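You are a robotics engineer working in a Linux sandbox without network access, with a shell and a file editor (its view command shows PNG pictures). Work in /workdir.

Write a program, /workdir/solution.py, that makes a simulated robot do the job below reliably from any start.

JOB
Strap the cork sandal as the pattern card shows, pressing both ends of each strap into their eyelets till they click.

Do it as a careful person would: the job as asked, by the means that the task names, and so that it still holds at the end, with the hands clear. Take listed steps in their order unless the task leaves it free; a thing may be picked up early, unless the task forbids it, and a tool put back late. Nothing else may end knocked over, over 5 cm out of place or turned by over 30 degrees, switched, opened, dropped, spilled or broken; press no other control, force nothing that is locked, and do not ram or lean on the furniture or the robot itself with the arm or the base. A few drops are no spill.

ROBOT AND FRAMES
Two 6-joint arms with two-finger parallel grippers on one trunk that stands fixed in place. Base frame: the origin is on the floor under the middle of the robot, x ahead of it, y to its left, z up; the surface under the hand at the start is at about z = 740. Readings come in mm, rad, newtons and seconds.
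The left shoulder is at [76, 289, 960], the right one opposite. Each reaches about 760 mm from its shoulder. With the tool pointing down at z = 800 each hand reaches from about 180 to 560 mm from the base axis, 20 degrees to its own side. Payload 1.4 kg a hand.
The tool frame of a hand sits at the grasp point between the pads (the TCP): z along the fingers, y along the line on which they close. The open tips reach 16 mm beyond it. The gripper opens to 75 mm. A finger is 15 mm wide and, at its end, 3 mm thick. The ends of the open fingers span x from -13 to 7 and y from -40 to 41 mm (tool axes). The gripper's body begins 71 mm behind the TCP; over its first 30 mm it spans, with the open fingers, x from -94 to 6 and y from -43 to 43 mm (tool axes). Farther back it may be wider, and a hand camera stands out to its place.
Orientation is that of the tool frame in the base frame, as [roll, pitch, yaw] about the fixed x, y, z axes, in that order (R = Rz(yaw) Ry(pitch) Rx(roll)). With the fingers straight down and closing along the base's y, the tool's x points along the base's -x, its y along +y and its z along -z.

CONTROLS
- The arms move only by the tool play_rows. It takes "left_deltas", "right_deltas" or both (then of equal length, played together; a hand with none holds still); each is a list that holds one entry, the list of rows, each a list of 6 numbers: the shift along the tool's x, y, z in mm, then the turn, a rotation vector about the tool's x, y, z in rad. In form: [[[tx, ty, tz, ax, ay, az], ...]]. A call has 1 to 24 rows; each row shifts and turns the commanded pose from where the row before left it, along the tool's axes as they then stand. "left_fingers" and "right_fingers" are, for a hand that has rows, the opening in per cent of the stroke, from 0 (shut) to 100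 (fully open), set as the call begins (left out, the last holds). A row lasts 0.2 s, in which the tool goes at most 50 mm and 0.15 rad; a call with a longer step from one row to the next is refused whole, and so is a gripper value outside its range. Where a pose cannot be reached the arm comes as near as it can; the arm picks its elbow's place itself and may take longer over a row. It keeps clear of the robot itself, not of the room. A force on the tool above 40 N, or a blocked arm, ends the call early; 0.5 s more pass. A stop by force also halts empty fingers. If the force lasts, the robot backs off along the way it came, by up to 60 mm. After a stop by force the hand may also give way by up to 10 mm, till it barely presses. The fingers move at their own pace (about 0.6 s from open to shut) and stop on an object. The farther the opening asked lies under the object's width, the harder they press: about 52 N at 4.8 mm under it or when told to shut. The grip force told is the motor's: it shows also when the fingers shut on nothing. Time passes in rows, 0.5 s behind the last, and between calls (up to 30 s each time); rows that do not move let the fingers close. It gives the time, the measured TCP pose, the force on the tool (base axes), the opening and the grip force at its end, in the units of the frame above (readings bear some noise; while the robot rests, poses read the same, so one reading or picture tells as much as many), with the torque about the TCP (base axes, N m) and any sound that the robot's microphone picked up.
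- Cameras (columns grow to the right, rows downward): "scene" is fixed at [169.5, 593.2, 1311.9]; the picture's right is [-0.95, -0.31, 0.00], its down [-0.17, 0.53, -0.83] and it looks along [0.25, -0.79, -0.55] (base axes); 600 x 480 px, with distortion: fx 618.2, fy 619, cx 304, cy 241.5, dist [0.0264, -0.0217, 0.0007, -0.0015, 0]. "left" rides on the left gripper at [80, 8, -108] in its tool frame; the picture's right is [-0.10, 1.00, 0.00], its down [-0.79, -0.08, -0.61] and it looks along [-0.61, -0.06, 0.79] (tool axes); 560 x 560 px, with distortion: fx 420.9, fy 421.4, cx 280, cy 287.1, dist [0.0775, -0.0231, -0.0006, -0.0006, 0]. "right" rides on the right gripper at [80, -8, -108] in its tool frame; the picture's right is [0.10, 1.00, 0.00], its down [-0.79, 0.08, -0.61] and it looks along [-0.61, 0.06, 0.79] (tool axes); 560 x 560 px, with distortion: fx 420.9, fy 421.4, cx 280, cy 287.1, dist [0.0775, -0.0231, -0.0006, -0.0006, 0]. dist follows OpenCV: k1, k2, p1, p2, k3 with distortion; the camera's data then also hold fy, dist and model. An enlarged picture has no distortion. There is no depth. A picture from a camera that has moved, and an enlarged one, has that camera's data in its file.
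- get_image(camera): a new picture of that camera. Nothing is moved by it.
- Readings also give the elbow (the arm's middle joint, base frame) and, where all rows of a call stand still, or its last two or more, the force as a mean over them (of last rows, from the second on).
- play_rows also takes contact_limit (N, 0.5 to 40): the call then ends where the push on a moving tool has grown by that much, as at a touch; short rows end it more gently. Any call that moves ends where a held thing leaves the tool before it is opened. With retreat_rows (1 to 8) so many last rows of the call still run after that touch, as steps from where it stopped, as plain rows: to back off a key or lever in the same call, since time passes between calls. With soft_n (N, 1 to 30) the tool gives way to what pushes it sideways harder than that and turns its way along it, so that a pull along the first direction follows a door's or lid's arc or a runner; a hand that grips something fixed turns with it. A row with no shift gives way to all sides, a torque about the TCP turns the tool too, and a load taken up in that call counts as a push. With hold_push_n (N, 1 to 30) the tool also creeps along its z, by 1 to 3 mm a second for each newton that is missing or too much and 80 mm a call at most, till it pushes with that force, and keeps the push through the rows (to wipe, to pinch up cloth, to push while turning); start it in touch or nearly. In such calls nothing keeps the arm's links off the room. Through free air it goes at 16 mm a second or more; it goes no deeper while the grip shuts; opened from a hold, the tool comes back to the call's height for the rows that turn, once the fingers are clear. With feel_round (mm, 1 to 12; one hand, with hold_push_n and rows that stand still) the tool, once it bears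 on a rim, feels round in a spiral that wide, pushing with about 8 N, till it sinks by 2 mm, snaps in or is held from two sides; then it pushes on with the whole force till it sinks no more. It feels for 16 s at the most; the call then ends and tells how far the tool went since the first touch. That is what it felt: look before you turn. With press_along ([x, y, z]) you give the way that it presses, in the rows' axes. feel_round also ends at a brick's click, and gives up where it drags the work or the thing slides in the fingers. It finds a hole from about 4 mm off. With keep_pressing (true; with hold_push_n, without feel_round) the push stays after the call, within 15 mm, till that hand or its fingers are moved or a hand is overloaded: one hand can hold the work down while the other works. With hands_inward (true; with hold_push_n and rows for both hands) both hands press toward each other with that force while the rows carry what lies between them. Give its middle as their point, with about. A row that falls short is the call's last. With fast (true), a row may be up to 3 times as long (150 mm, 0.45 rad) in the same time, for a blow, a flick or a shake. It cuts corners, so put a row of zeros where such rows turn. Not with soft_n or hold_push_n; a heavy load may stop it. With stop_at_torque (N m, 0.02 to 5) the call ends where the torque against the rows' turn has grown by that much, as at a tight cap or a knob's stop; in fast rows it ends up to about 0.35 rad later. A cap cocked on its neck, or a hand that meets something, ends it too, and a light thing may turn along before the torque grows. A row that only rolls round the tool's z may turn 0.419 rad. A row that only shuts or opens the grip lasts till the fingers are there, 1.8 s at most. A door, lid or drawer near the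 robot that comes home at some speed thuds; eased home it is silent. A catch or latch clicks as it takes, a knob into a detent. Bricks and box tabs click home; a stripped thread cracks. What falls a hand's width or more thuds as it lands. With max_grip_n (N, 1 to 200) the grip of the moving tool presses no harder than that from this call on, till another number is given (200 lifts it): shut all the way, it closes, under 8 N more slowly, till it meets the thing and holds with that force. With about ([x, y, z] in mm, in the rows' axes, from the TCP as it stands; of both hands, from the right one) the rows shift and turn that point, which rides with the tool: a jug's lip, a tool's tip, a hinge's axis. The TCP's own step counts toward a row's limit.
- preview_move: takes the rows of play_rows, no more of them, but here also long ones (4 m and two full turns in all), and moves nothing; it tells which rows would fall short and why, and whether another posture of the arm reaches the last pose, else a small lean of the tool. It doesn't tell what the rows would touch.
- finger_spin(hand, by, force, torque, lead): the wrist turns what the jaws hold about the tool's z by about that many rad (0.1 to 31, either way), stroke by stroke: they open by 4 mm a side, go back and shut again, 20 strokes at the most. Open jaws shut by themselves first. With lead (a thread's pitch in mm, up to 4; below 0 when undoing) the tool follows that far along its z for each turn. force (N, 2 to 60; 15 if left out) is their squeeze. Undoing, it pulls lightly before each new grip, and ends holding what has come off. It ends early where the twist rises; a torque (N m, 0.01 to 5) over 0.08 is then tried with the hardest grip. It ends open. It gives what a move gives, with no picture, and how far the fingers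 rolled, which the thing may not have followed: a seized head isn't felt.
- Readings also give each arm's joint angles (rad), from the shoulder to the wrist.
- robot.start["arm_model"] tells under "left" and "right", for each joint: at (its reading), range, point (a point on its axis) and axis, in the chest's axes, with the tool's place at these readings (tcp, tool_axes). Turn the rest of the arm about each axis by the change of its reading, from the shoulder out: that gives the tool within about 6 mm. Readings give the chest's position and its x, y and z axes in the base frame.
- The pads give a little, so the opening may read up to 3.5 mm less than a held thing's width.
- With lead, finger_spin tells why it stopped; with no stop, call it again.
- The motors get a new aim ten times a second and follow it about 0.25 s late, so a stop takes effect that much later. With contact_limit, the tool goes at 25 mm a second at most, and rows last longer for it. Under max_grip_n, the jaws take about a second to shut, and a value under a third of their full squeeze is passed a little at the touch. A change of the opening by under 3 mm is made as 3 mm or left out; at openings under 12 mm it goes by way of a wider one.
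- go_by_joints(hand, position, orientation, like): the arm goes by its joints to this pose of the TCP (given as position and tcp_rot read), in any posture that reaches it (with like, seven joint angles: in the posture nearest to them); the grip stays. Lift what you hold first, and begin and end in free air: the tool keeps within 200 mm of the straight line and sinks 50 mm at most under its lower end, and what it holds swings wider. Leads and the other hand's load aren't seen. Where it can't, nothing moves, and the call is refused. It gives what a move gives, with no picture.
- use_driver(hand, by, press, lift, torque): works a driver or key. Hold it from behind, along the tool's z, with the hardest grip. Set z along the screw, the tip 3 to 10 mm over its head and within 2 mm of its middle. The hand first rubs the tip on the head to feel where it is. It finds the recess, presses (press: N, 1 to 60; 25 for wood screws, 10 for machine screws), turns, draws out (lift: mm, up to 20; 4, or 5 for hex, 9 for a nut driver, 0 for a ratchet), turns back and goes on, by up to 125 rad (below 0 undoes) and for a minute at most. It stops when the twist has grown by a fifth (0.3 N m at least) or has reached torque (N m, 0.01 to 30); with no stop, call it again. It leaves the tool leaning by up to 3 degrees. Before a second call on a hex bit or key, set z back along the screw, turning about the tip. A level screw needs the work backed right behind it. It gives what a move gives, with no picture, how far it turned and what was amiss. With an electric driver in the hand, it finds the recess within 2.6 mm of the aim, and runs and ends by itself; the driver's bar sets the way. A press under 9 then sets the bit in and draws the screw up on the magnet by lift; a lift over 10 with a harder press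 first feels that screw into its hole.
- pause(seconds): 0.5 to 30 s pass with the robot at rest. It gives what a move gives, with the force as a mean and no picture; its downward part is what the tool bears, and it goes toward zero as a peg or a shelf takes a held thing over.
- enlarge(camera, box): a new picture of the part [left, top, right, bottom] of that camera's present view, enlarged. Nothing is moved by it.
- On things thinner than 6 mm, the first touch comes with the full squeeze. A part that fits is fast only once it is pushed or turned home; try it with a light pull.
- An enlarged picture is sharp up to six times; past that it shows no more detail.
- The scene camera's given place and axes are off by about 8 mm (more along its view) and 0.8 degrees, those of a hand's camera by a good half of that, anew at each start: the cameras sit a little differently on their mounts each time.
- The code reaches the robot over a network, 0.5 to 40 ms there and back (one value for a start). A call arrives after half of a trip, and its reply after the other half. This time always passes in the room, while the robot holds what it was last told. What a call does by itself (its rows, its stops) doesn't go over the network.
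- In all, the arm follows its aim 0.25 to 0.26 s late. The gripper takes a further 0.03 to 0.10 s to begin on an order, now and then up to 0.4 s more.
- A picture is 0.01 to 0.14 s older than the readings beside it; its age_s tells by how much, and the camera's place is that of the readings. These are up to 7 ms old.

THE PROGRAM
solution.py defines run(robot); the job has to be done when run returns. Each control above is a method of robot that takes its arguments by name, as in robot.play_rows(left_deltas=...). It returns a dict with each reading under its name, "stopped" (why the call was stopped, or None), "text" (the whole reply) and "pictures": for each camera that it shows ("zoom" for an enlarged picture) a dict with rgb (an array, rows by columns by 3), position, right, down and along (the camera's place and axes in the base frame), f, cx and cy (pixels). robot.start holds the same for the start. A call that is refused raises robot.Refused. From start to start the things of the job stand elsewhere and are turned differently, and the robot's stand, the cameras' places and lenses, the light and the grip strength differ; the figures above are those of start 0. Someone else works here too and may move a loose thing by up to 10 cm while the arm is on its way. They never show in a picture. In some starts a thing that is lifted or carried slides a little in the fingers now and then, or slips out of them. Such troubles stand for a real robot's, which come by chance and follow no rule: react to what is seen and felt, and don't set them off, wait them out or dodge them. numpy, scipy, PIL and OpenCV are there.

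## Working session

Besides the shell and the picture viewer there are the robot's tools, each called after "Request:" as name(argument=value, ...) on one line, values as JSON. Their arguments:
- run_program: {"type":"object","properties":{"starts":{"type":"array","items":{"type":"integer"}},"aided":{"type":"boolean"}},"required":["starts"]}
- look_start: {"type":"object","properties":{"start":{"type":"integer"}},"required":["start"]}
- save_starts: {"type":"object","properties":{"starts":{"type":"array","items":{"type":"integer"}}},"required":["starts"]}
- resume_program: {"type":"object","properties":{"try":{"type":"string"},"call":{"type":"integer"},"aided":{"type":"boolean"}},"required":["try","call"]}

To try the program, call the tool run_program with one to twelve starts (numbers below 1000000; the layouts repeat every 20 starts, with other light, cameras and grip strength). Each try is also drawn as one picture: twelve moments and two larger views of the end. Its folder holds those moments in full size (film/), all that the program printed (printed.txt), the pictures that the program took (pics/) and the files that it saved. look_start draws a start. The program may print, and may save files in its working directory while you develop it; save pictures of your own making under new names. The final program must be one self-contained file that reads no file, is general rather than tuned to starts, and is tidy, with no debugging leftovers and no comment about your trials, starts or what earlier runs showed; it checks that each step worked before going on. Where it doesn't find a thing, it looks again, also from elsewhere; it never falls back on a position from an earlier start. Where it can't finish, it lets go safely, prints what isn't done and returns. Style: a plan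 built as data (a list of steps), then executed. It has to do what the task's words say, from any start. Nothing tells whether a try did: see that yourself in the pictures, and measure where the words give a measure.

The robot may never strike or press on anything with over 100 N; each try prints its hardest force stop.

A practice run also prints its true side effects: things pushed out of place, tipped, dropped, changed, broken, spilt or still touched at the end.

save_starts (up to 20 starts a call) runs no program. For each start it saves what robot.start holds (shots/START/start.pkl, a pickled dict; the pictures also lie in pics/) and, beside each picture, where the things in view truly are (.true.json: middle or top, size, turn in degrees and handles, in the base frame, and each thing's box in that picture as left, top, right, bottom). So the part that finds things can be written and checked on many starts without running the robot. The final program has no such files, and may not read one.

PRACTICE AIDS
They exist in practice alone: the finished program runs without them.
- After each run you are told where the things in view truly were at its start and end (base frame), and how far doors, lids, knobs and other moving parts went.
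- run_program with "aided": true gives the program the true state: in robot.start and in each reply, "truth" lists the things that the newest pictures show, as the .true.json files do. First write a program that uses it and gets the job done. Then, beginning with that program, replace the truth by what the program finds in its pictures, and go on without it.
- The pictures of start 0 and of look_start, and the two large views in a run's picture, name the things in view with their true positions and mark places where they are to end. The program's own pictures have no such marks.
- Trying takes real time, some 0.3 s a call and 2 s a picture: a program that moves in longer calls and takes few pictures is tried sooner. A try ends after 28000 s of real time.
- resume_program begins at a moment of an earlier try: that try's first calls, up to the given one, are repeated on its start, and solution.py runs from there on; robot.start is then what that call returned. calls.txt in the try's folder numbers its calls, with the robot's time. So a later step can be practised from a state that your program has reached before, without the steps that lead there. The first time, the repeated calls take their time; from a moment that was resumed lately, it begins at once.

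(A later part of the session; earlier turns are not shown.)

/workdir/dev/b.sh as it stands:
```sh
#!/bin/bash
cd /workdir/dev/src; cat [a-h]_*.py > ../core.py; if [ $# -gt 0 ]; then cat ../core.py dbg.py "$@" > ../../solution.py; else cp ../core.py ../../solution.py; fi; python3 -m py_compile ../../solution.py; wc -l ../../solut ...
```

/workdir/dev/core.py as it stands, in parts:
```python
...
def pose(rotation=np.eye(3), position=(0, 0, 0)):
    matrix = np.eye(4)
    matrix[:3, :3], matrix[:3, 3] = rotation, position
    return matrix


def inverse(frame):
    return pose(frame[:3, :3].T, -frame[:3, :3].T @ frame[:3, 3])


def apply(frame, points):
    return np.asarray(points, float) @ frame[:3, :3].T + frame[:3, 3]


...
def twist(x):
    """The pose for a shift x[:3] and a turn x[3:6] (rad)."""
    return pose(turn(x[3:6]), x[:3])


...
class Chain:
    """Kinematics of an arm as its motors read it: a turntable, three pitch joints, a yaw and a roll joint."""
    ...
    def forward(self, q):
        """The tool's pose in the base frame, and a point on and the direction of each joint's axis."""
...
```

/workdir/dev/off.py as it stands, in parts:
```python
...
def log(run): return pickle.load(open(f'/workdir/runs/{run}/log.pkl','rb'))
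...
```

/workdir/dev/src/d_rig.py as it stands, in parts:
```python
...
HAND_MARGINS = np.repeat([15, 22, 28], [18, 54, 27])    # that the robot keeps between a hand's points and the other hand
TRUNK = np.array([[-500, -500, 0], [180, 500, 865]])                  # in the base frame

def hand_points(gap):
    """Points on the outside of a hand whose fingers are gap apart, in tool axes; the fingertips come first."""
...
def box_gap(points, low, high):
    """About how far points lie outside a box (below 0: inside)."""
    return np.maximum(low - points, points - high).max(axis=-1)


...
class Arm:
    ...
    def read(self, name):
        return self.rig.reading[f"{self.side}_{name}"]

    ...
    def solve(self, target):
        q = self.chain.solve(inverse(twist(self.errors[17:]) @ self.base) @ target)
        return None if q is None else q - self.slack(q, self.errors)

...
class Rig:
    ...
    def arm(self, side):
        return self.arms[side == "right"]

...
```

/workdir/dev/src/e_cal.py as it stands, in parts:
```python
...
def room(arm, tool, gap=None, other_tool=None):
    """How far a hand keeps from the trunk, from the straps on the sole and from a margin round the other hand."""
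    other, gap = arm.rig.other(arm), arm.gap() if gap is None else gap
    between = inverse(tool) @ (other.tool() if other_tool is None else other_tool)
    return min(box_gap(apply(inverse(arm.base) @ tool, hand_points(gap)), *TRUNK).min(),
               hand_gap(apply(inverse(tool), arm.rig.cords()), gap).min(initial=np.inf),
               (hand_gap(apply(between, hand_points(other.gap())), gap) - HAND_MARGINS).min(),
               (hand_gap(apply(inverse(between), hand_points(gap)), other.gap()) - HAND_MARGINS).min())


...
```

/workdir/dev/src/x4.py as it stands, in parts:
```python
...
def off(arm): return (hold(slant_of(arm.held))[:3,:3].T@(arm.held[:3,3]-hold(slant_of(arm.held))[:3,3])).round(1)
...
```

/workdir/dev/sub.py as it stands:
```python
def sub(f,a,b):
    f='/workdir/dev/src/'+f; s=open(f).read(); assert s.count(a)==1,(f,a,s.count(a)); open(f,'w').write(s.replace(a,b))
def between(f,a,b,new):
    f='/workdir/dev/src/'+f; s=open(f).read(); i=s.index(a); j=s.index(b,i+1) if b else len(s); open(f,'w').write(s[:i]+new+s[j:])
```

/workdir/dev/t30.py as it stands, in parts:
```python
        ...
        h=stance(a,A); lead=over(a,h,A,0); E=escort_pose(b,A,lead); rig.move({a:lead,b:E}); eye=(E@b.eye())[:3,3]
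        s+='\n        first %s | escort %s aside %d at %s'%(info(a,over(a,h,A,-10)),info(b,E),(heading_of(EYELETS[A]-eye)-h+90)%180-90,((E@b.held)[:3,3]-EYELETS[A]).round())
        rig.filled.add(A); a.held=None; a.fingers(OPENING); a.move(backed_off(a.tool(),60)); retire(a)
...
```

```bash
cd /workdir; python3 - <<'E'
exec(open('/workdir/dev/off.py').read())
import re
P=lambda o,h:pose(Rotation.from_euler('xyz',o[h+'_tcp_rot']).as_matrix(),o[h+'_position'])
for run in ('030_start0','030_start9','030_start2'):
  L=log(run); last=L[0][2]; seen=set(); ch={s:Chain(L[0][2],s) for s in ('left','right')}
  for i,(n,k,o) in enumerate(L):
    if n=='play_rows': last=o
    if n!='preview_move' or 'fall short' not in o['text']: continue
    h='left' if 'left_deltas' in k else 'right'
    T=P(last,h); bad=[int(x) for x in re.findall(r'\d+',re.search(r'fall short: rows? ([\d, ]+)',o['text']).group(1))]
    Ts=[]
    for r in k[h+'_deltas'][0]: T=T@twist(np.array(r)); Ts.append(T)
    key=tuple(T[:3,3].round().astype(int)//3)
    if key in seen: continue
    seen.add(key); B=Ts[bad[0]-1]; pts=apply(B,hand_points(22)); q=ch[h].solve(B); J=ch[h].forward(q)[1]
    print(run,i,h,bad,len(Ts),B[:3,3].round(),'z',B[:3,2].round(2),'minx',pts[pts[:,0].argmin()].round(),'elbow',J[2].round(),'fore',J[3].round(),re.findall(r'would meet[^.;,]*',o['text'])[:1])
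E
```

```text
030_start0 574 right [3, 4] 4 [ 198. -194.  942.] z [ 0.61  0.16 -0.78] minx [   7. -186. 1154.] elbow [ -55. -439. 1132.] fore [ 105. -246. 1161.] ["would meet the robot's body"]
030_start0 588 right [3, 4] 4 [ 200. -180.  934.] z [ 0.6   0.02 -0.8 ] minx [   0. -144. 1135.] elbow [   6. -407. 1184.] fore [ 119. -183. 1159.] ["would meet the robot's body"]
030_start0 602 right [3, 4] 4 [ 207. -195.  946.] z [ 0.57  0.18 -0.8 ] minx [  17. -201. 1158.] elbow [ -54. -423. 1146.] fore [ 117. -238. 1167.] ["would meet the robot's body"]
030_start0 619 right [1, 2, 3, 4] 4 [ 166. -166.  922.] z [ 0.58  0.26 -0.77] minx [ -30. -196. 1128.] elbow [  -1. -465. 1137.] fore [  86. -228. 1142.] ["would meet the robot's body"]
030_start0 633 right [1, 2, 3, 4] 4 [ 167. -171.  911.] z [ 0.5   0.21 -0.84] minx [  -2. -183. 1141.] elbow [ -18. -442. 1151.] fore [ 103. -221. 1141.] ["would meet the robot's body"]
030_start0 647 right [2, 3, 4] 4 [ 172. -172.  922.] z [ 0.52  0.33 -0.79] minx [ -11. -221. 1136.] elbow [ -37. -460. 1123.] fore [  93. -245. 1141.] ["would meet the robot's body"]
030_start0 661 right [1, 2, 3, 4] 4 [ 168. -170.  915.] z [ 0.5   0.22 -0.84] minx [  -7. -186. 1140.] elbow [ -12. -443. 1153.] fore [ 101. -218. 1144.] ["would meet the robot's body"]
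```

```bash
cd /workdir; python3 - <<'E'
exec(open('/workdir/dev/off.py').read())
import re
P=lambda o,h:pose(Rotation.from_euler('xyz',o[h+'_tcp_rot']).as_matrix(),o[h+'_position'])
out=set()
for run in ('030_start0','029_start0','028_start0','027_start0'):
  try: L=log(run)
  except Exception: continue
  last=L[0][2]
  for i,(n,k,o) in enumerate(L):
    if n=='play_rows': last=o
    if n!='preview_move': continue
    h='left' if 'left_deltas' in k else 'right'
    m=re.search(r'fall short: rows? ([\d, ]+)',o['text'])
    T=P(last,h); bad=[int(x) for x in re.findall(r'\d+',m.group(1))] if m else []
    if bad and 'body' not in o['text']: continue
    for j,r in enumerate(k[h+'_deltas'][0]):
        T=T@twist(np.array(r)); cam=apply(T,[90,0,-117])
        if cam[0]<150: out.add((int(cam[0]//4*4),int(abs(cam[1])//20*20),int(cam[2]//20*20),j+1 in bad))
print([o[:3] for o in sorted(out) if o[3]]); print([o[:3] for o in sorted(out) if not o[3]])
E
```

```text
[(24, 200, 920), (32, 220, 920), (36, 220, 940), (36, 220, 960), (40, 220, 960), (48, 240, 940), (56, 220, 960), (56, 240, 960), (56, 260, 940), (64, 220, 960), (64, 220, 980), (64, 260, 940), (68, 220, 960), (68, 220, 980), (68, 260, 960), (76, 240, 940), (76, 240, 980), (76, 280, 940), (84, 220, 960), (84, 280, 940), (88, 260, 920), (88, 260, 940), (88, 280, 940), (100, 280, 980), (100, 300, 920), (100, 300, 960), (104, 260, 960), (104, 280, 900), (104, 280, 920), (108, 300, 960), (116, 280, 920), (116, 280, 940), (116, 300, 940), (116, 300, 960), (116, 320, 920), (128, 280, 960), (136, 320, 940)]
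[(20, 180, 940), (24, 80, 920), (32, 200, 940), (40, 20, 920), (44, 100, 940), (52, 180, 960), (56, 40, 920), (56, 180, 960), (60, 40, 940), (60, 140, 940), (64, 180, 980), (64, 220, 960), (68, 200, 960), (72, 80, 940), (76, 60, 940), (76, 80, 960), (84, 160, 940), (88, 80, 920), (92, 100, 940), (92, 200, 980), (96, 80, 940), (96, 240, 1000), (100, 60, 960), (104, 20, 900), (104, 120, 960), (104, 180, 920), (104, 220, 940), (104, 220, 960), (108, 100, 940), (108, 100, 960), (108, 180, 920), (108, 220, 1000), (108, 240, 1000), (112, 40, 900), (112, 120, 940), (112, 220, 1000), (112, 240, 1000), (112, 260, 1020), (112, 320, 980), (116, 0, 900), (116, 40, 900), (120, 0, 920), (120, 100, 920), (120, 120, 940), (120, 300, 1000), (124, 140, 940), (124, 320, 1000), (128, 240, 960), (128, 240, 1000), (128, 240, 1020), (128, 280, 960), (128, 320, 1000), (132, 60, 900), (132, 140, 920), (132, 240, 960), (132, 240, 980), (132, 300, 980), (132, 300, 1000), (136, 0, 920), (136, 80, 940), (136, 80, 960), (136, 100, 960), (136, 140, 920), (136, 320, 940), (136, 320, 980), (140, 280, 980), (140, 300, 920), (140, 320, 1000), (144, 40, 920), (144, 120, 980), (144, 160, 900), (144, 160, 940), (144, 180, 900), (144, 200, 960), (144, 240, 920), (144, 280, 920), (144, 280, 1040), (144, 320, 960), (148, 180, 900), (148, 220, 920), (148, 320, 1040)]
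```

```bash
cd /workdir; python3 - <<'E'
exec(open('/workdir/dev/sub.py').read())
sub('d_rig.py','''TRUNK = np.array([[-500, -500, 0], [180, 500, 865]])                  # in the base frame''','''BODY = np.array([[[-500, -500, 0], [180, 500, 865]], [[0, 225, 0], [125, 360, 990]],
                 [[0, -360, 0], [125, -225, 990]]])    # the robot's trunk and shoulders, in the base frame''')
sub('e_cal.py','''    return min(box_gap(apply(inverse(arm.base) @ tool, hand_points(gap)), *TRUNK).min(),''','''    return min(box_gap(apply(inverse(arm.base) @ tool, hand_points(gap))[:, None], BODY[:, 0], BODY[:, 1]).min(),''')
sub('e_cal.py','keeps from the trunk,','keeps from the body,')
E
dev/b.sh x4.py; sed -i "s/escort %s aside %d at %s'%(info(a,over(a,h,A,-10)),info(b,E),/escort %s wrap %d aside %d at %s'%(info(a,over(a,h,A,-10)),info(b,E),degrees_between(level(tool_heading(E)),(EYELETS[A]-(E@b.held)[:3,3])*[1,1,0]),/" dev/t30.py; python3 dev/t30.py 0 2 7 9 | cut -c1-200
```

```text
1639 ../../solution.py
layout 0 [335. -69. 772.]
red   pick  74 a3 y -78 spin  0 h  16 m0.35 r 15 c  3 | pres [-57. -31. 119.] h -74 m0.55 r 60 c 95 | take  67 spin  0 h -75 m0.51 r  6 c 77
        first h -75 m0.57 r  6 c  4 | escort h -78 m0.61 r 10 c 37 wrap 42 aside 9 at [-58.  41.  35.] | second h -51 m0.56 r 63 c  5 | obs aside 68 dip 24 dist 319 sight 12 t5
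white pick  41 a0 y 151 spin  0 h  -7 m0.61 r 23 c  3 | pres [-24.  29. 145.] h  54 m0.45 r 72 c121 | take  32 spin  0 h  54 m0.70 r 12 c 77
        first h  69 m0.33 r 16 c  4 | escort h  57 m0.70 r 12 c 52 wrap 41 aside 5 at [ 12. -78.  49.] | second h  59 m0.66 r 11 c  5 | obs aside -77 dip 24 dist 320 sight 11 t7
green pick  36 a0 y-171 spin  0 h  -1 m0.64 r 72 c  3 | pres [-27. -61. 166.] h -74 m0.53 r 92 c142 | take  38 spin  6 h -51 m0.56 r 12 c 76
        first h -75 m0.62 r 19 c  4 | escort h-106 m0.60 r 21 c 57 wrap 30 aside -20 at [-23.  85.  55.] | second h -57 m0.64 r 25 c  5 | obs aside -60 dip 24 dist 320 sight 14 t7
black pick  28 a0 y 141 spin  0 h  17 m0.60 r 27 c  3 | pres [-25.  30. 192.] h  65 m0.29 r 90 c168 | take   5 spin  0 h  59 m0.48 r 28 c 77
        first h  59 m0.33 r 23 c  2 | escort h 113 m0.42 r 22 c 64 wrap 32 aside 40 at [-17. -98.  62.] | second h  87 m0.45 r 21 c  5 | obs aside 82 dip 34 dist 319 sight 12 t8
layout 2 [ 485 -119  772]
red   pick  36 a0 y-130 spin  0 h  -2 m0.53 r184 c  3 | pres [-87. -31. 119.] h -74 m0.48 r171 c 95 | take  87 spin  3 h -69 m0.28 r  5 c 76
        first h -87 m0.34 r  6 c  4 | escort h -78 m0.33 r 10 c 37 wrap 41 aside 20 at [-57.  43.  35.] | second h -48 m0.22 r 64 c  5 | obs aside 65 dip 23 dist 320 sight 12 t4
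white pick  36 a0 y 212 spin  0 h   1 m0.48 r117 c  3 | pres [-27.  91. 145.] h  75 m0.29 r107 c126 | take  42 spin  0 h  74 m0.46 r 12 c 77
        first h  78 m0.15 r 16 c  4 | escort h  57 m0.48 r 11 c 52 wrap 40 aside -3 at [ 11. -78.  49.] | second h  59 m0.42 r 11 c  5 | obs aside -77 dip 24 dist 320 sight 11 t6
green pick  48 a0 y-170 spin  0 h  22 m0.60 r 75 c  3 | pres [-29. -61. 166.] h -84 m0.34 r 93 c142 | take  46 spin  6 h -61 m0.29 r 12 c 76
        first h -75 m0.34 r 19 c  4 | escort h-106 m0.28 r 21 c 57 wrap 30 aside -20 at [-23.  85.  55.] | second h -51 m0.38 r 23 c  5 | obs aside 68 dip 23 dist 320 sight 12 t6
black pick  37 a0 y 138 spin  0 h   0 m0.35 r 43 c  3 | pres [-85.  60. 192.] h  65 m0.30 r 94 c168 | take   3 spin -1 h  53 m0.70 r 26 c 77
        first h  66 m0.31 r 26 c  4 | escort h  99 m0.45 r 23 c 64 wrap 32 aside 22 at [-36. -81.  62.] | second h  51 m0.69 r 22 c  5 | obs aside -68 dip 24 dist 320 sight 12 t8
layout 7 [335.  31. 772.]
red   pick  31 a0 y-109 spin  0 h -12 m0.62 r 79 c  3 | pres [-25. -30. 119.] h -65 m0.42 r 94 c 95 | take  63 spin  0 h -65 m0.61 r  6 c 77
        first h -75 m0.31 r  7 c  4 | escort h -64 m0.63 r 10 c 37 wrap 38 aside 21 at [-64.  30.  35.] | second h -51 m0.66 r 63 c  5 | obs aside 68 dip 24 dist 320 sight 12 t6
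white pick  22 a0 y 206 spin  0 h  29 m0.69 r 69 c  3 | pres [-27.  61. 145.] h  74 m0.54 r 90 c121 | take  42 spin  0 h  74 m0.55 r 12 c 77
        first h  75 m0.52 r 17 c  4 | escort h  57 m0.64 r 13 c 52 wrap 37 aside -2 at [  7. -79.  49.] | second h  59 m0.59 r 11 c  5 | obs aside -77 dip 24 dist 320 sight 11 t6
green pick  37 a0 y-159 spin  0 h   0 m0.65 r 63 c  3 | pres [-25. -60. 166.] h -64 m0.53 r 95 c142 | take  37 spin  4 h -47 m0.68 r 15 c 76
        first h -72 m0.28 r 18 c  4 | escort h-106 m0.66 r 19 c 57 wrap 33 aside -23 at [-27.  84.  55.] | second h -57 m0.58 r 25 c  5 | obs aside -82 dip 34 dist 320 sight 12 t7
black pick  38 a0 y 150 spin  0 h  -1 m0.67 r 56 c  3 | pres [-25.  60. 192.] h  64 m0.36 r 93 c168 | take   3 spin -1 h  53 m0.67 r 26 c 77
        first h  75 m0.34 r 29 c  4 | escort h 113 m0.68 r 24 c 64 wrap 37 aside 23 at [-26. -96.  62.] | second h  87 m0.69 r 21 c  5 | obs aside 67 dip 34 dist 319 sight 12 t9
layout 9 [435.  31. 772.]
red   pick  72 a3 y -72 spin  0 h   7 m0.55 r 97 c  1 | pres [-55. -30. 119.] h -64 m0.44 r164 c 95 | take  63 spin  0 h -65 m0.53 r  6 c 77
        first h -75 m0.35 r  6 c  4 | escort h -78 m0.58 r 10 c 37 wrap 42 aside 9 at [-58.  41.  35.] | second h -51 m0.51 r 63 c  5 | obs aside 68 dip 23 dist 320 sight 12 t5
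white pick  30 a0 y 217 spin  0 h  13 m0.67 r 86 c  3 | pres [-27.  61. 145.] h  74 m0.46 r 94 c121 | take  42 spin  0 h  74 m0.43 r 12 c 77
        first h  87 m0.30 r 14 c  4 | escort h  57 m0.50 r  9 c 52 wrap 39 aside -13 at [ 10. -79.  49.] | second h  59 m0.43 r 11 c  5 | obs aside -77 dip 23 dist 320 sight 11 t5
green pick  42 a0 y-175 spin  0 h   9 m0.59 r 86 c  3 | pres [-27. -61. 166.] h -75 m0.41 r 95 c142 | take  38 spin  6 h -51 m0.58 r 12 c 76
        first h -75 m0.35 r 19 c  4 | escort h-106 m0.50 r 21 c 57 wrap 30 aside -20 at [-23.  85.  55.] | second h -51 m0.63 r 23 c  5 | obs aside 68 dip 23 dist 320 sight 12 t6
black pick  35 a0 y 134 spin  0 h   3 m0.58 r 38 c  3 | pres [-57.  61. 192.] h  74 m0.43 r 93 c168 | take   6 spin -2 h  57 m0.60 r 23 c 77
        first h  75 m0.48 r 29 c  4 | escort h 113 m0.54 r 24 c 64 wrap 37 aside 23 at [-26. -96.  62.] | second h  51 m0.64 r 22 c  5 | obs aside -83 dip 23 dist 320 sight 15 t7
```

Request:
run_program(starts=[41,43,44,46,47,52], aided=true)

```text
start 41: the program ran to its end; ended at 890 s after 754 calls; force stops 0; side effects: none; picture: runs/032_start41/film.png
truly, at the start (base frame, mm): red strap middle [385.0, -41.0, 744.0]; red strap end middle [306.0, -37.0, 746.0], turned -93.0 degrees; red strap end middle [464.0, -44.0, 746.0], turned -92.0 degrees; white strap middle [387.0, 170.0, 744.0]; white strap end middle [299.0, 173.0, 746.0], turned -92.0 degrees; white strap end middle [475.0, 168.0, 746.0], turned -92.0 degrees; green strap middle [348.0, -102.0, 744.0]; green strap end middle [251.0, -110.0, 746.0], turned -85.0 degrees; green strap end middle [446.0, -92.0, 746.0], turned -85.0 degrees; black strap middle [366.0, 111.0, 743.0]; black strap end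 middle [256.0, 113.0, 746.0], turned -91.0 degrees; black strap end middle [477.0, 110.0, 746.0], turned -91.0 degrees; cork sandal sole middle [385.0, 31.0, 760.0], turned 0.0 degrees; heel tip middle [296.0, 314.0, 762.0], turned 180.0 degrees; heel plate middle [374.0, 314.0, 759.0], turned 180.0 degrees; block heel middle [449.0, 314.0, 764.0], turned 180.0 degrees
truly, at the end (base frame, mm): red strap middle [441.0, 33.0, 811.0]; red strap end middle [458.0, 66.0, 775.0], turned -163.0 degrees; red strap end middle [415.0, -2.0, 775.0], turned -159.0 degrees; white strap middle [440.0, 31.0, 819.0]; white strap end middle [458.0, 1.0, 775.0], turned -35.0 degrees; white strap end middle [414.0, 63.0, 775.0], turned 5.0 degrees; green strap middle [372.0, 33.0, 826.0]; green strap end middle [370.0, 48.0, 775.0], turned -151.0 degrees; green strap end middle [370.0, 5.0, 775.0], turned -160.0 degrees; black strap middle [313.0, 19.0, 831.0]; black strap end middle [316.0, 9.0, 775.0], turned -8.0 degrees; black strap end middle [316.0, 51.0, 775.0], turned -28.0 degrees; heel tip middle [296.0, 314.0, 762.0], turned 180.0 degrees; stretcher handle middle [200.0, -388.0, 766.0], turned 90.0 degrees; heel plate middle [374.0, 314.0, 759.0], turned 180.0 degrees; parts board middle [375.0, 362.0, 752.0], turned -90.0 degrees
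.6, 0.0, -0.3]), ('right', 10.5, [0.6, 0.0, 0.3])] t 456.1 54
  403 3R pred [  6.3 -18.5  11.5] tip [  5.8 -16.6  13.1] [ 1. -1.] [ 0. 37.] [3 1] ([5.8, -15.3, 13.0], 0)
  410 3R pred [ 1.3 -0.8  3.6] tip [ 1.8 -1.5  2.8] [-0. -0.] [ 0. 33.] [3 1] ([1.8, -0.3, 3.0], 0)
  417 3R pred [ 0.  -0.8  3.7] tip [ 0.4 -1.1  4.1] [-0. -0.] [ 0. 36.] [3 1] ([0.8, -0.3, 4.0], 1)
  431 press True 13 [-0.3 -0.3 -1.5] [-0.6 -0.1 -9.5] depth 9.5
  457 press False 20 [-0.6 -0.1 -9.5] [ -0.2   0.1 -10.9] depth 10.9
461 press the green strap's first end in [('left', 10.5, [-0.6, 0.0, -0.3])] t 531.2 58
  471 3L pred [ 1.5  0.2 10.8] tip [ 4.5 -1.1  9.4] [ 0. -1.] [27.  0.] [2 2] ([3.8, 1.0, 10.0], 1)
  476 3L pred [ 1.4  0.2 10.7] tip [3.6 0.2 9.9] [ 0. -1.] [24. 43.] [2 1] ([3.8, 1.0, 9.0], 1)
  481 3L pred [-0.7  0.4  2.4] tip [-0.6  1.   1.9] [-0. -0.] [23. 35.] [2 1] ([-0.2, 1.0, 1.0], 0)
  497 press True 15 [-0.1 -0.  -2.2] [  0.6   1.4 -10.4] depth 10.4
503 press the green strap's other end in [] t 578.2 60
527 pick up the black strap [('left', 10.5, [2.0, 0.0, -2.3])] t 607.3 67
551 take the black strap's other end [('left', 10.5, [2.0, 0.0, -2.3])] t 637.0 76
Could not take the black strap's other end: the fingers missed the barrel
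578 take the black strap's other end [('left', 10.5, [2.0, 0.0, -2.3])] t 670.6 84
Could not take the black strap's other end: the fingers missed the barrel
605 take the black strap's other end [('left', 10.5, [2.0, 0.0, -2.3])] t 705.2 92
Could not take the black strap's other end: the fingers missed the barrel
632 take the black strap's other end [('left', 10.5, [2.0, 0.0, -2.3]), ('right', 10.5, [0.9, 0.0, 0.7])] t 738.9 100
  639 4L pred [ 5.6 18.7 11.9] tip [ 6.3 19.7 11.3] [1. 1.] [ 0. 41.] [2 1] ([5.9, 20.1, 11.0], 1)
  643 4L pred [0.6 0.6 2.5] tip [0.1 0.4 2.2] [1. 0.] [ 0. 35.] [1 2] ([-0.1, 0.1, 2.0], 0)
  659 press True 15 [-0.2 -0.1 -1.3] [ 0.1  1.4 -9.7] depth 9.7
  686 press False 20 [ 0.1  1.4 -9.7] [ -0.1   1.3 -10.6] depth 10.6
690 press the black strap's first end in [('right', 10.5, [0.9, 0.0, 0.7])] t 811.9 103
  700 4R pred [-0.1 -0.2  9.7] tip [1.2 0.8 8.3] [-1.  0.] [43. 34.] [1 1] ([1.9, 1.1, 8.0], 1)
  703 4R pred [-0.8 -0.5  2.9] tip [-0.6 -0.6  2.9] [-0. -0.] [39. 27.] [1 1] ([-0.1, 0.1, 2.0], 1)
  719 press True 15 [ 1.  -0.7 -2.4] [-0.8  0.1 -9.8] depth 9.8
746 press the black strap's other end in [] t 878.4 105
Could not press the black strap's other end in: the end gave way in the fingers
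All straps are in.

start 43: the program ran to its end; ended at 1016 s after 891 calls; force stops 0; side effects: none; picture: runs/032_start43/film.png
truly, at the start (base frame, mm): red strap middle [427.0, -227.0, 744.0]; red strap end middle [348.0, -222.0, 746.0], turned -93.0 degrees; red strap end middle [506.0, -231.0, 746.0], turned -93.0 degrees; white strap middle [448.0, 65.0, 744.0]; white strap end middle [363.0, 43.0, 746.0], turned -75.0 degrees; white strap end middle [533.0, 88.0, 746.0], turned -75.0 degrees; green strap middle [411.0, -287.0, 744.0]; green strap end middle [313.0, -295.0, 746.0], turned -85.0 degrees; green strap end middle [508.0, -279.0, 746.0], turned -85.0 degrees; black strap middle [417.0, 6.0, 743.0]; black strap end middle [310.0, 32.0, 746.0], turned -103.0 degrees; black strap end middle [525.0, -20.0, 746.0], turned -103.0 degrees; heel tip middle [346.0, 164.0, 762.0], turned 180.0 degrees; heel plate middle [424.0, 164.0, 759.0], turned 180.0 degrees; cork sandal sole middle [435.0, -119.0, 760.0], turned 0.0 degrees; cork filler middle [357.0, 252.0, 759.0], turned -180.0 degrees
truly, at the end (base frame, mm): red strap middle [490.0, -118.0, 811.0]; red strap end middle [508.0, -84.0, 775.0], turned -144.0 degrees; red strap end middle [464.0, -153.0, 775.0], turned -173.0 degrees; white strap middle [487.0, -115.0, 818.0]; white strap end middle [464.0, -87.0, 775.0], turned -146.0 degrees; white strap end middle [508.0, -149.0, 775.0], turned -169.0 degrees; green strap middle [424.0, -118.0, 826.0]; green strap end middle [419.0, -102.0, 775.0], turned -137.0 degrees; green strap end middle [420.0, -145.0, 775.0], turned -156.0 degrees; black strap middle [363.0, -131.0, 831.0]; black strap end middle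 [365.0, -141.0, 775.0], turned -59.0 degrees; black strap end middle [366.0, -99.0, 775.0], turned -21.0 degrees; unsoled court shoe middle [425.0, 371.0, 830.0], turned -180.0 degrees; cork filler middle [357.0, 252.0, 759.0], turned -180.0 degrees; leather sole middle [425.0, 495.0, 782.0], turned -180.0 degrees; heel tip middle [346.0, 164.0, 762.0], turned 180.0 degrees
 depth 9.3
  581 press False 20 [-0.7  0.9 -9.3] [ -1.    1.3 -10.2] depth 10.2
585 press the green strap's first end in [('left', 10.6, [-1.0, 0.0, 1.1])] t 641.3 86
  595 3L pred [ 1.  -0.7 11.2] tip [ 2.1  0.5 12.6] [-0. -1.] [28. 40.] [2 1] ([1.8, 1.0, 12.0], 0)
  599 3L pred [-0.5  0.8  2.6] tip [-0.7  0.6  2.4] [-0.  0.] [27. 36.] [2 1] ([-1.2, 1.0, 2.0], 1)
  614 press True 14 [ 0.1  0.4 -2.1] [ -0.2  -0.5 -10.9] depth 10.9
620 press the green strap's other end in [] t 683.5 88
637 pick up the black strap [('left', 10.6, [1.3, 0.0, -0.5])] t 703.8 90
660 take the black strap's other end [('left', 10.6, [1.3, 0.0, -0.5]), ('right', 10.4, [-1.1, 0.0, -1.1])] t 731.7 99
  666 4L pred [10.1 16.3 10.6] tip [10.3 17.9 15.9] [0. 1.] [ 0. 34.] [2 1] ([9.9, 18.1, 16.0], 0)
  671 4L pred [0.1 0.6 2.1] tip [0.3 1.6 1.1] [-0.  0.] [ 0. 31.] [1 2] ([-0.1, 2.1, 1.0], 1)
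  675 4L pred [0.1 0.9 2.7] tip [0.2 1.1 3.1] [-0.  0.] [ 0. 38.] [1 2] ([-0.1, 1.1, 3.0], 1)
  696 press False 20 [-0.4 -0.1 -1.7] [-1.6  0.2 -5.9] depth 5.9
  716 press False 20 [-1.6  0.2 -5.9] [-1.4  1.  -6.2] depth 6.2
741 press the black strap's first end in [('left', 10.6, [1.4, 1.2, -3.6]), ('right', 10.4, [-1.1, 0.0, -1.1])] t 829.0 103
Could not press the black strap's first end in: the end gave way in the fingers
765 press the black strap's first end in [('left', 10.6, [1.4, 2.0, -1.6]), ('right', 10.4, [-1.1, 0.0, -1.1])] t 858.4 103
Could not press the black strap's first end in: the end gave way in the fingers
786 press the black strap's first end in [('left', 10.6, [2.0, 2.3, 2.0]), ('right', 10.4, [-1.1, 0.0, -1.1])] t 883.8 104
Could not press the black strap's first end in: the end gave way in the fingers
806 press the black strap's first end in [('left', 10.6, [2.4, 2.9, 3.2]), ('right', 10.4, [-1.1, 0.0, -1.1])] t 909.0 104
Could not press the black strap's first end in: the end gave way in the fingers
  824 press True 12 [ -2.9   2.3 -14.2] [ -3.1   2.4 -16.4] depth 16.4
828 press the black strap's first end in [('right', 10.3, [-1.1, 0.0, -1.1])] t 938.0 105
  837 4R pred [-0.8  0.4  9.4] tip [-0.7 -3.5  9.2] [ 1. -0.] [41. 28.] [1 1] ([-1.1, -2.9, 9.0], 0)
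  844 4R pred [-1.   0.1  2.8] tip [-1.1 -0.1  2.6] [-0. -0.] [35. 19.] [1 1] ([-1.1, 1.1, 2.0], 0)
  861 press True 16 [ 0.1 -1.3 -2.1] [ -0.6  -1.1 -10.1] depth 10.1
883 press the black strap's other end in [] t 1003.5 106
Could not press the black strap's other end in: the end gave way in the fingers
All straps are in.

start 44: the program ran to its end; ended at 829 s after 690 calls; force stops 0; side effects: none; picture: runs/032_start44/film.png
truly, at the start (base frame, mm): red strap middle [448.0, -173.0, 744.0]; red strap end middle [369.0, -173.0, 746.0], turned -90.0 degrees; red strap end middle [527.0, -173.0, 746.0], turned -90.0 degrees; white strap middle [512.0, 129.0, 744.0]; white strap end middle [433.0, 92.0, 746.0], turned -65.0 degrees; white strap end middle [591.0, 168.0, 746.0], turned -64.0 degrees; green strap middle [408.0, -216.0, 744.0]; green strap end middle [311.0, -227.0, 746.0], turned -83.0 degrees; green strap end middle [505.0, -204.0, 746.0], turned -83.0 degrees; black strap middle [457.0, 29.0, 743.0]; black strap end middle [347.0, 32.0, 746.0], turned -91.0 degrees; black strap end middle [568.0, 27.0, 746.0], turned -91.0 degrees; heel tip middle [346.0, 214.0, 762.0], turned 180.0 degrees; heel plate middle [424.0, 214.0, 759.0], turned 180.0 degrees; cork sandal sole middle [435.0, -69.0, 760.0], turned 0.0 degrees; cork filler middle [357.0, 302.0, 759.0], turned -180.0 degrees
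truly, at the end (base frame, mm): red strap middle [490.0, -69.0, 811.0]; red strap end middle [508.0, -35.0, 775.0], turned -154.0 degrees; red strap end middle [464.0, -103.0, 775.0], turned -165.0 degrees; white strap middle [487.0, -71.0, 818.0]; white strap end middle [508.0, -101.0, 775.0], turned -26.0 degrees; white strap end middle [464.0, -38.0, 775.0], turned -2.0 degrees; green strap middle [423.0, -67.0, 826.0]; green strap end middle [420.0, -53.0, 775.0], turned -141.0 degrees; green strap end middle [420.0, -95.0, 775.0], turned -159.0 degrees; black strap middle [365.0, -82.0, 831.0]; black strap end middle [365.0, -91.0, 775.0], turned -48.0 degrees; black strap end middle [366.0, -49.0, 775.0], turned -4.0 degrees; unsoled court shoe middle [425.0, 421.0, 830.0], turned -180.0 degrees; cork filler middle [357.0, 302.0, 759.0], turned -180.0 degrees; heel tip middle [346.0, 214.0, 762.0], turned 180.0 degrees; parts board middle [425.0, 262.0, 752.0], turned -90.0 degrees
ht', 10.5, [1.6, 0.0, -0.8])] t 428.6 43
386 take the green strap's other end [('left', 10.5, [1.7, 0.0, -0.2]), ('right', 10.5, [1.6, 0.0, -0.8])] t 457.9 51
  392 3R pred [  5.6 -17.7   9.7] tip [  8.6 -20.3   9.9] [-0. -0.] [ 0. 40.] [4 1] ([7.8, -19.3, 10.0], 0)
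  399 3R pred [-0.6 -0.3  3.5] tip [-0.7 -0.1  3.7] [-0. -0.] [ 0. 36.] [3 2] ([-1.2, 0.7, 3.0], 0)
  405 3R pred [-0.  -1.1  2.3] tip [-1.1 -0.1  1.8] [ 0. -0.] [ 0. 32.] [4 2] ([-2.2, 0.7, 2.0], 0)
  408 3R pred [ 0.1 -0.5  3.9] tip [0.1 0.1 4.1] [-0. -0.] [ 0. 37.] [3 2] ([-0.2, 0.7, 4.0], 0)
  423 press True 14 [ 0.1 -0.1 -1.1] [  0.1   0.6 -10.1] depth 10.1
  450 press False 20 [  0.1   0.6 -10.1] [  1.2  -1.  -11.1] depth 11.1
454 press the green strap's first end in [('left', 10.1, [1.7, 0.0, -0.2])] t 537.3 55
  464 3L pred [ 1.  -1.4 10.3] tip [ 3.5 -2.3 10.6] [-0.  0.] [22. 18.] [2 1] ([2.8, -2.0, 10.0], 1)
  469 3L pred [-0.8  0.8  2.3] tip [-1.3  0.6  0.9] [-0.  0.] [22. 18.] [2 1] ([-2.2, 1.0, 1.0], 1)
  474 3L pred [-0.6  0.7  2.6] tip [-1.2  0.6  1.4] [-0. -0.] [23. 32.] [2 1] ([-1.2, 1.0, 1.0], 0)
  489 press True 14 [-0.3 -0.4 -0.6] [ -1.    0.8 -11.3] depth 11.3
495 press the green strap's other end in [] t 584.6 58
509 pick up the black strap [('left', 10.1, [1.1, 0.0, -0.9])] t 603.5 59
533 take the black strap's other end [('left', 10.5, [1.1, 0.0, -0.9])] t 633.9 69
Could not take the black strap's other end: the fingers missed the barrel
561 take the black strap's other end [('left', 10.5, [1.1, 0.0, -0.9]), ('right', 10.5, [0.9, 0.0, 0.4])] t 668.7 79
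  568 4L pred [ 6.9 18.6 10.1] tip [ 8.5 19.4 11.5] [0. 0.] [ 0. 40.] [2 1] ([6.9, 20.1, 11.0], 0)
  572 4L pred [0.1 0.3 2.6] tip [0.1 0.6 2.6] [-0.  0.] [ 0. 39.] [1 2] ([-1.1, 1.1, 2.0], 0)
  587 press True 14 [-0.   0.  -1.1] [ 0.3  0.6 -9.7] depth 9.7
  614 press False 20 [ 0.3  0.6 -9.7] [ -0.9   0.2 -10. ] depth 10.0
618 press the black strap's first end in [('right', 10.5, [0.9, 0.0, 0.4])] t 740.6 81
  628 4R pred [-0.6 -0.2 10.9] tip [ 0.4 -0.3 10.2] [-0. -1.] [43. 38.] [1 1] ([-0.1, 0.1, 10.0], 1)
  634 4R pred [-0.6 -0.8  2.3] tip [-1.5 -0.1  1.9] [-0. -1.] [38. 28.] [1 1] ([-2.1, 0.1, 2.0], 0)
  639 4R pred [-0.5 -0.3  2.9] tip [ 0.  -0.8  2.9] [ 0. -0.] [41. 33.] [1 1] ([-1.1, -0.9, 3.0], 1)
  658 press True 18 [-0.5  0.4 -2.4] [ -0.1  -1.3 -10.1] depth 10.1
682 press the black strap's other end in [] t 816.5 83
Could not press the black strap's other end in: the end gave way in the fingers
All straps are in.

start 46: the program ran to its end; ended at 763 s after 612 calls; force stops 0; side effects: none; picture: runs/032_start46/film.png
truly, at the start (base frame, mm): red strap middle [336.0, -175.0, 744.0]; red strap end middle [258.0, -163.0, 746.0], turned -99.0 degrees; red strap end middle [414.0, -186.0, 746.0], turned -98.0 degrees; white strap middle [348.0, 69.0, 744.0]; white strap end middle [262.0, 86.0, 746.0], turned -101.0 degrees; white strap end middle [435.0, 52.0, 746.0], turned -101.0 degrees; green strap middle [380.0, -273.0, 744.0]; green strap end middle [285.0, -247.0, 746.0], turned -105.0 degrees; green strap end middle [475.0, -298.0, 746.0], turned -105.0 degrees; black strap middle [389.0, 37.0, 743.0]; black strap end middle [278.0, 41.0, 746.0], turned -92.0 degrees; black strap end middle [499.0, 33.0, 746.0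], turned -92.0 degrees; heel tip middle [296.0, 214.0, 762.0], turned 180.0 degrees; cork sandal sole middle [385.0, -69.0, 760.0], turned 0.0 degrees; heel plate middle [374.0, 214.0, 759.0], turned 180.0 degrees; block heel middle [449.0, 214.0, 764.0], turned 180.0 degrees
truly, at the end (base frame, mm): red strap middle [442.0, -67.0, 811.0]; red strap end middle [458.0, -34.0, 775.0], turned -157.0 degrees; red strap end middle [414.0, -102.0, 775.0], turned -158.0 degrees; white strap middle [438.0, -69.0, 818.0]; white strap end middle [458.0, -99.0, 775.0], turned -41.0 degrees; white strap end middle [414.0, -36.0, 776.0], turned -3.0 degrees; green strap middle [372.0, -67.0, 826.0]; green strap end middle [369.0, -52.0, 775.0], turned -160.0 degrees; green strap end middle [370.0, -94.0, 775.0], turned -155.0 degrees; black strap middle [357.0, 128.0, 747.0]; black strap end middle [367.0, 32.0, 746.0], turned -152.0 degrees; black strap end middle [391.0, 159.0, 746.0], turned -100.0 degrees; unsoled court shoe middle [375.0, 421.0, 830.0], turned -180.0 degrees; cork filler middle [307.0, 302.0, 759.0], turned 180.0 degrees; heel tip middle [296.0, 214.0, 762.0], turned 180.0 degrees; parts board middle [375.0, 262.0, 752.0], turned -90.0 degrees
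1.2, -1.2, 10.0], 1)
  282 1R pred [-0.7 -0.5  2.4] tip [-1.  -0.6  2.2] [-0.  0.] [28. 18.] [1 1] ([0.2, 0.8, 2.0], 0)
  297 press True 14 [-0.2  0.  -2. ] [ -2.2  -0.8 -10.6] depth 10.6
303 press the white strap's other end in [] t 365.2 42
321 pick up the green strap [('right', 10.6, [0.6, 0.0, -0.5])] t 388.2 46
344 take the green strap's other end [('left', 10.4, [0.7, 0.0, -0.4]), ('right', 10.6, [0.6, 0.0, -0.5])] t 416.9 53
  351 3R pred [  5.8 -19.   10.6] tip [  8.  -16.3  11.6] [-0. -1.] [ 0. 36.] [4 1] ([6.8, -15.3, 11.0], 0)
  355 3R pred [-0.1 -0.8  1.8] tip [-0.  -2.1  1.3] [-0. -0.] [ 0. 28.] [3 2] ([-1.2, -1.3, 1.0], 0)
  362 3R pred [0.7 0.2 3.8] tip [1.  0.3 4. ] [ 0. -0.] [ 0. 34.] [3 2] ([-0.2, 0.7, 4.0], 1)
  368 3R pred [ 0.6 -1.   3. ] tip [-0.8  0.6  2.5] [0. 0.] [ 0. 30.] [4 2] ([-1.2, 1.7, 2.0], 1)
  383 press True 14 [ 0.1  0.1 -1.2] [-0.   1.  -9.7] depth 9.7
  410 press False 20 [-0.   1.  -9.7] [  0.9  -0.4 -11. ] depth 11.0
414 press the green strap's first end in [('left', 10.4, [0.7, 0.0, -0.4])] t 496.3 57
  424 3L pred [ 0.7  0.  11.6] tip [ 2.1  2.4 10.5] [-0.  0.] [31. 33.] [2 1] ([1.8, 2.0, 10.0], 0)
  431 3L pred [-1.1  1.1  2.3] tip [-0.8  1.7  1.1] [-0. -0.] [26. 21.] [2 1] ([-1.2, 2.0, 1.0], 0)
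  438 3L pred [-0.6  1.4  2.7] tip [-1.7  0.6  3. ] [-0.  0.] [28. 22.] [2 1] ([-2.2, 1.0, 3.0], 1)
  443 3L pred [-0.5  0.9  2.6] tip [-0.2  0.9  2.7] [ 0. -0.] [28. 24.] [2 1] ([-1.2, 1.0, 2.0], 1)
  459 press True 15 [-0.5 -0.4 -1.8] [ -0.2   1.9 -11.7] depth 11.7
465 press the green strap's other end in [] t 547.9 60
481 pick up the black strap [('left', 10.6, [0.5, 0.0, 0.1])] t 567.5 61
506 take the black strap's other end [('left', 10.6, [0.5, 0.0, 0.1])] t 602.1 71
Could not take the black strap's other end: the fingers missed the barrel
536 take the black strap's other end [('left', 10.6, [0.5, 0.0, 0.1])] t 643.2 81
Could not take the black strap's other end: the fingers missed the barrel
556 take the black strap's other end [('left', 10.6, [0.5, 0.0, 0.1])] t 674.8 90
Could not take the black strap's other end: no end of the strap is within reach
576 take the black strap's other end [('left', 10.6, [0.5, 0.0, 0.1])] t 707.5 100
Could not take the black strap's other end: no end of the strap is within reach
596 take the black strap's other end [('left', 10.6, [0.5, 0.0, 0.1])] t 739.6 109
Could not take the black strap's other end: no end of the strap is within reach
Not done: eyelet 4L (black), eyelet 4R (black)

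start 47: the program ran to its end; ended at 1342 s after 1133 calls; force stops 0; side effects: none; picture: runs/032_start47/film.png
truly, at the start (base frame, mm): red strap middle [356.0, -61.0, 744.0]; red strap end middle [279.0, -43.0, 746.0], turned -103.0 degrees; red strap end middle [433.0, -78.0, 746.0], turned -103.0 degrees; white strap middle [371.0, 198.0, 746.0]; white strap end middle [297.0, 151.0, 746.0], turned -50.0 degrees; white strap end middle [450.0, 237.0, 746.0], turned -65.0 degrees; green strap middle [320.0, -122.0, 744.0]; green strap end middle [223.0, -115.0, 746.0], turned -94.0 degrees; green strap end middle [418.0, -128.0, 746.0], turned -94.0 degrees; black strap middle [345.0, 181.0, 743.0]; black strap end middle [234.0, 185.0, 746.0], turned -92.0 degrees; black strap end middle [455.0, 181.0, 746.0], turned -88.0 degrees; cork sandal sole middle [335.0, 31.0, 760.0], turned 0.0 degrees; heel tip middle [246.0, 314.0, 762.0], turned 180.0 degrees; heel plate middle [324.0, 314.0, 759.0], turned 180.0 degrees; block heel middle [399.0, 314.0, 764.0], turned 180.0 degrees
truly, at the end (base frame, mm): red strap middle [390.0, 33.0, 811.0]; red strap end middle [408.0, 66.0, 775.0], turned -168.0 degrees; red strap end middle [365.0, -2.0, 775.0], turned -165.0 degrees; white strap middle [387.0, 31.0, 819.0]; white strap end middle [409.0, 1.0, 775.0], turned 47.0 degrees; white strap end middle [364.0, 63.0, 775.0], turned -59.0 degrees; green strap middle [322.0, 34.0, 826.0]; green strap end middle [319.0, 48.0, 775.0], turned -142.0 degrees; green strap end middle [320.0, 5.0, 775.0], turned -154.0 degrees; black strap middle [315.0, 203.0, 745.0]; black strap end middle [383.0, 164.0, 746.0], turned 96.0 degrees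; black strap end middle [347.0, 269.0, 746.0], turned 96.0 degrees; heel plate middle [324.0, 314.0, 759.0], turned 180.0 degrees; heel block middle [370.0, -330.0, 762.0], turned -90.0 degrees; parts board middle [325.0, 362.0, 752.0], turned -90.0 degrees; knurled wheel middle [385.0, -415.0, 774.0], turned 89.0 degrees
 -1.9, 4.0], 2)
  839 4L pred [0.2 0.9 2.8] tip [-0.9  2.5  1.1] [-2. -1.] [ 0. 14.] [1 2] ([-1.1, -4.9, 5.0], 4)
  843 4L pred [0.  0.8 2.8] tip [1.6 3.3 2.2] [ 0. -1.] [ 0. 22.] [1 2] ([-1.1, -4.9, 5.0], 4)
  849 4L pred [0.1 0.7 3.1] tip [0.3 2.7 2.4] [-1. -1.] [ 0. 22.] [1 2] ([-3.1, -7.9, 6.0], 4)
  862 press False 12 [-1.4  2.5 -3.4] [-1.2  1.3 -3.2] depth 3.2
  872 press False 10 [-1.2  1.3 -3.2] [-0.4  1.2 -3.4] depth 3.4
  880 press False 8 [-0.4  1.2 -3.4] [-2.5 -0.3 -4.1] depth 4.1
  892 press False 12 [-2.5 -0.3 -4.1] [-2.2 -0.5 -4.5] depth 4.5
  904 press False 12 [-2.2 -0.5 -4.5] [-3.  -0.9 -4.5] depth 4.5
  914 press False 10 [-3.  -0.9 -4.5] [-3.2 -1.4 -4.7] depth 4.7
  924 press False 10 [-3.2 -1.4 -4.7] [-4.  -1.6 -4.9] depth 4.9
  935 press False 11 [-4.  -1.6 -4.9] [-4.6 -1.6 -4.6] depth 4.6
951 press the black strap's first end in [('left', 10.6, [-13.8, 1.8, -1.8]), ('right', 10.6, [1.5, 0.0, 1.0])] t 1110.8 100
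Could not press the black strap's first end in: the end gave way in the fingers
  960 press False 9 [-5.5 -1.7 -4.9] [-6.  -1.8 -4.7] depth 4.7
975 press the black strap's first end in [('left', 10.6, [-13.8, 1.8, -1.8]), ('right', 10.6, [1.5, 0.0, 1.0])] t 1142.7 101
Could not press the black strap's first end in: the end gave way in the fingers
  980 4L pred [ 6.4 19.1 11. ] tip [ 6.  17.2  5.9] [ 0. -0.] [0. 6.] [0 1] ([2.9, 7.1, 15.0], 5)
  984 4L pred [ 6.3 19.2 10.9] tip [ 5.9 19.8 11. ] [-0. -0.] [ 0. 24.] [1 1] ([2.9, 8.1, 15.0], 5)
  991 4L pred [0.6 0.1 3.3] tip [1.4 0.8 1.2] [ 0. -0.] [ 0. 13.] [0 1] ([-2.1, -10.9, 6.0], 5)
  995 4L pred [0.8 0.1 3.4] tip [0.5 0.8 3.4] [ 0. -0.] [0. 1.] [0 2] ([-1.1, -10.9, 7.0], 5)
  1000 4L pred [ 0.9 -0.1  3.6] tip [1.9 1.2 2.6] [ 1. -0.] [ 0. 18.] [1 2] ([-1.1, -11.9, 7.0], 5)
  1006 4L pred [0.3 0.4 3.5] tip [1.1 1.2 3.6] [-1.  0.] [ 0. 18.] [1 2] ([-2.1, -12.9, 8.0], 5)
  1011 4L pred [0.  0.9 3.1] tip [-0.4  1.6  2.6] [-1. -0.] [ 0. 18.] [1 2] ([-4.1, -12.9, 7.0], 6)
  1032 press False 20 [-0.   0.4 -3.5] [ 1.2  0.8 -4.5] depth 4.5
  1052 press False 20 [ 1.2  0.8 -4.5] [ 0.4 -0.7 -5.3] depth 5.3
  1072 press False 20 [ 0.4 -0.7 -5.3] [-0.8 -0.8 -5.7] depth 5.7
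  1092 press False 20 [-0.8 -0.8 -5.7] [-1.9 -1.  -6. ] depth 6.0
1115 press the black strap's first end in [('left', 10.4, [-11.5, -4.5, -8.0]), ('right', 10.6, [1.5, 0.0, 1.0])] t 1313.0 112
Could not press the black strap's first end in: the end gave way in the fingers
Not done: eyelet 4L (black), eyelet 4R (black)

start 52: the program ran to its end; ended at 691 s after 600 calls; force stops 0; side effects: none; picture: runs/032_start52/film.png
truly, at the start (base frame, mm): red strap middle [441.0, -231.0, 744.0]; red strap end middle [365.0, -251.0, 746.0], turned -75.0 degrees; red strap end middle [517.0, -210.0, 746.0], turned -75.0 degrees; white strap middle [501.0, 86.0, 744.0]; white strap end middle [413.0, 87.0, 746.0], turned -90.0 degrees; white strap end middle [589.0, 86.0, 746.0], turned -90.0 degrees; green strap middle [502.0, -334.0, 744.0]; green strap end middle [407.0, -310.0, 746.0], turned -104.0 degrees; green strap end middle [597.0, -358.0, 746.0], turned -104.0 degrees; black strap middle [462.0, 15.0, 743.0]; black strap end middle [353.0, 29.0, 746.0], turned -97.0 degrees; black strap end middle [572.0, 2.0, 746.0], turned -97.0 degrees; unsoled court shoe middle [475.0, 371.0, 830.0], turned -180.0 degrees; leather sole middle [475.0, 495.0, 782.0], turned -180.0 degrees; cork filler middle [407.0, 252.0, 759.0], turned -180.0 degrees; sole rest middle [475.0, 520.0, 770.0], turned -180.0 degrees
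truly, at the end (base frame, mm): red strap middle [541.0, -118.0, 812.0]; red strap end middle [558.0, -85.0, 775.0], turned -144.0 degrees; red strap end middle [514.0, -153.0, 775.0], turned -177.0 degrees; white strap middle [537.0, -121.0, 818.0]; white strap end middle [558.0, -151.0, 775.0], turned -51.0 degrees; white strap end middle [514.0, -88.0, 775.0], turned 3.0 degrees; green strap middle [469.0, -120.0, 827.0]; green strap end middle [469.0, -103.0, 775.0], turned -142.0 degrees; green strap end middle [469.0, -145.0, 775.0], turned -161.0 degrees; black strap middle [415.0, -125.0, 833.0]; black strap end middle [415.0, -141.0, 775.0], turned -57.0 degrees; black strap end middle [415.0, -99.0, 775.0], turned -12.0 degrees; unsoled court shoe middle [475.0, 371.0, 830.0], turned -180.0 degrees; cork filler middle [407.0, 252.0, 759.0], turned -180.0 degrees; heel tip middle [396.0, 164.0, 762.0], turned 180.0 degrees; stretcher handle middle [300.0, -538.0, 766.0], turned 90.0 degrees
ip [-1.5 -0.7  2.1] [ 0. -0.] [36. 33.] [1 1] ([-1.8, 0.8, 2.0], 0)
  324 1R pred [ 0.1 -0.3  3.1] tip [ 0.4 -1.1  3.3] [-0. -0.] [43. 38.] [1 1] ([0.2, -0.2, 3.0], 0)
  338 press True 13 [-0.3 -0.2 -1.3] [ -0.8   0.6 -10.6] depth 10.6
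344 press the white strap's other end in [] t 395.4 37
361 pick up the green strap [('right', 10.6, [0.7, 0.0, 0.4])] t 416.2 39
385 take the green strap's other end [('left', 10.4, [-0.9, 0.0, 0.8]), ('right', 10.6, [0.7, 0.0, 0.4])] t 443.6 44
  391 3R pred [  5.2 -21.1  12.6] tip [  7.4 -14.8  11. ] [ 1. -0.] [ 0. 41.] [3 1] ([6.8, -14.3, 11.0], 1)
  398 3R pred [-1.1 -1.5  2.6] tip [-0.9 -2.2  1.9] [-0. -0.] [ 0. 34.] [3 1] ([-1.2, -1.3, 2.0], 0)
  402 3R pred [ 0.4 -1.2  2.7] tip [ 0.6 -2.3  2.5] [ 0. -0.] [ 0. 36.] [3 1] ([-0.2, -1.3, 2.0], 0)
  407 3R pred [ 0.2 -0.5  3.2] tip [ 0.5 -0.9  2.8] [0. 0.] [ 0. 34.] [3 1] ([-0.2, -0.3, 3.0], 0)
  421 press True 13 [ 0.   0.  -0.7] [ -0.3   0.7 -10.4] depth 10.4
425 press the green strap's first end in [('left', 10.3, [-0.9, 0.0, 0.8])] t 485.6 48
  433 3L pred [-1.7  1.6  7.6] tip [-2.9  3.4  7.2] [-1.  1.] [31. 43.] [2 1] ([-3.2, 4.0, 7.0], 1)
  437 3L pred [-0.4  0.1  2.4] tip [0.1 0.7 2.4] [-0.  0.] [26. 24.] [2 1] ([-1.2, 1.0, 2.0], 1)
  452 press True 14 [ 0.5 -0.5 -1.7] [  1.7   1.2 -10.9] depth 10.9
458 press the green strap's other end in [] t 524.1 50
474 pick up the black strap [('left', 10.6, [1.4, 0.0, -0.3])] t 544.8 51
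498 take the black strap's other end [('left', 10.6, [1.4, 0.0, -0.3])] t 573.1 60
Could not take the black strap's other end: the fingers missed the barrel
525 take the black strap's other end [('left', 10.6, [1.4, 0.0, -0.3]), ('right', 10.4, [0.5, 0.0, -0.5])] t 604.2 69
  531 4L pred [ 8.2 17.5 11.4] tip [ 5.9 16.1 11.8] [0. 0.] [ 0. 41.] [1 1] ([5.9, 16.1, 11.0], 0)
  538 4L pred [-1.3  0.9  2.1] tip [0.5 2.9 1. ] [-0.  0.] [ 0. 36.] [1 1] ([0.9, 3.1, 1.0], 1)
  542 4L pred [-0.3  0.8  2.8] tip [0.1 1.1 2.6] [1. 0.] [ 0. 35.] [1 1] ([-0.1, 1.1, 2.0], 0)
  557 press True 14 [ 2.  -1.9 -0.4] [ -0.2   0.9 -10.8] depth 10.8
561 press the black strap's first end in [('right', 10.3, [0.5, 0.0, -0.5])] t 645.4 72
  570 4R pred [-1.6 -1.  10. ] tip [-0.3 -2.6 10.2] [-0. -1.] [40. 31.] [1 1] ([-0.1, -1.9, 10.0], 1)
  577 4R pred [0.1 0.4 4.3] tip [ 0.1 -0.3  3.8] [0. 0.] [39. 23.] [1 1] ([-0.1, 0.1, 3.0], 0)
  594 press True 16 [-0.3  0.6 -2.8] [ -0.6  -1.3 -10.7] depth 10.7
600 press the black strap's other end in [] t 690.7 74
All straps are in.
```

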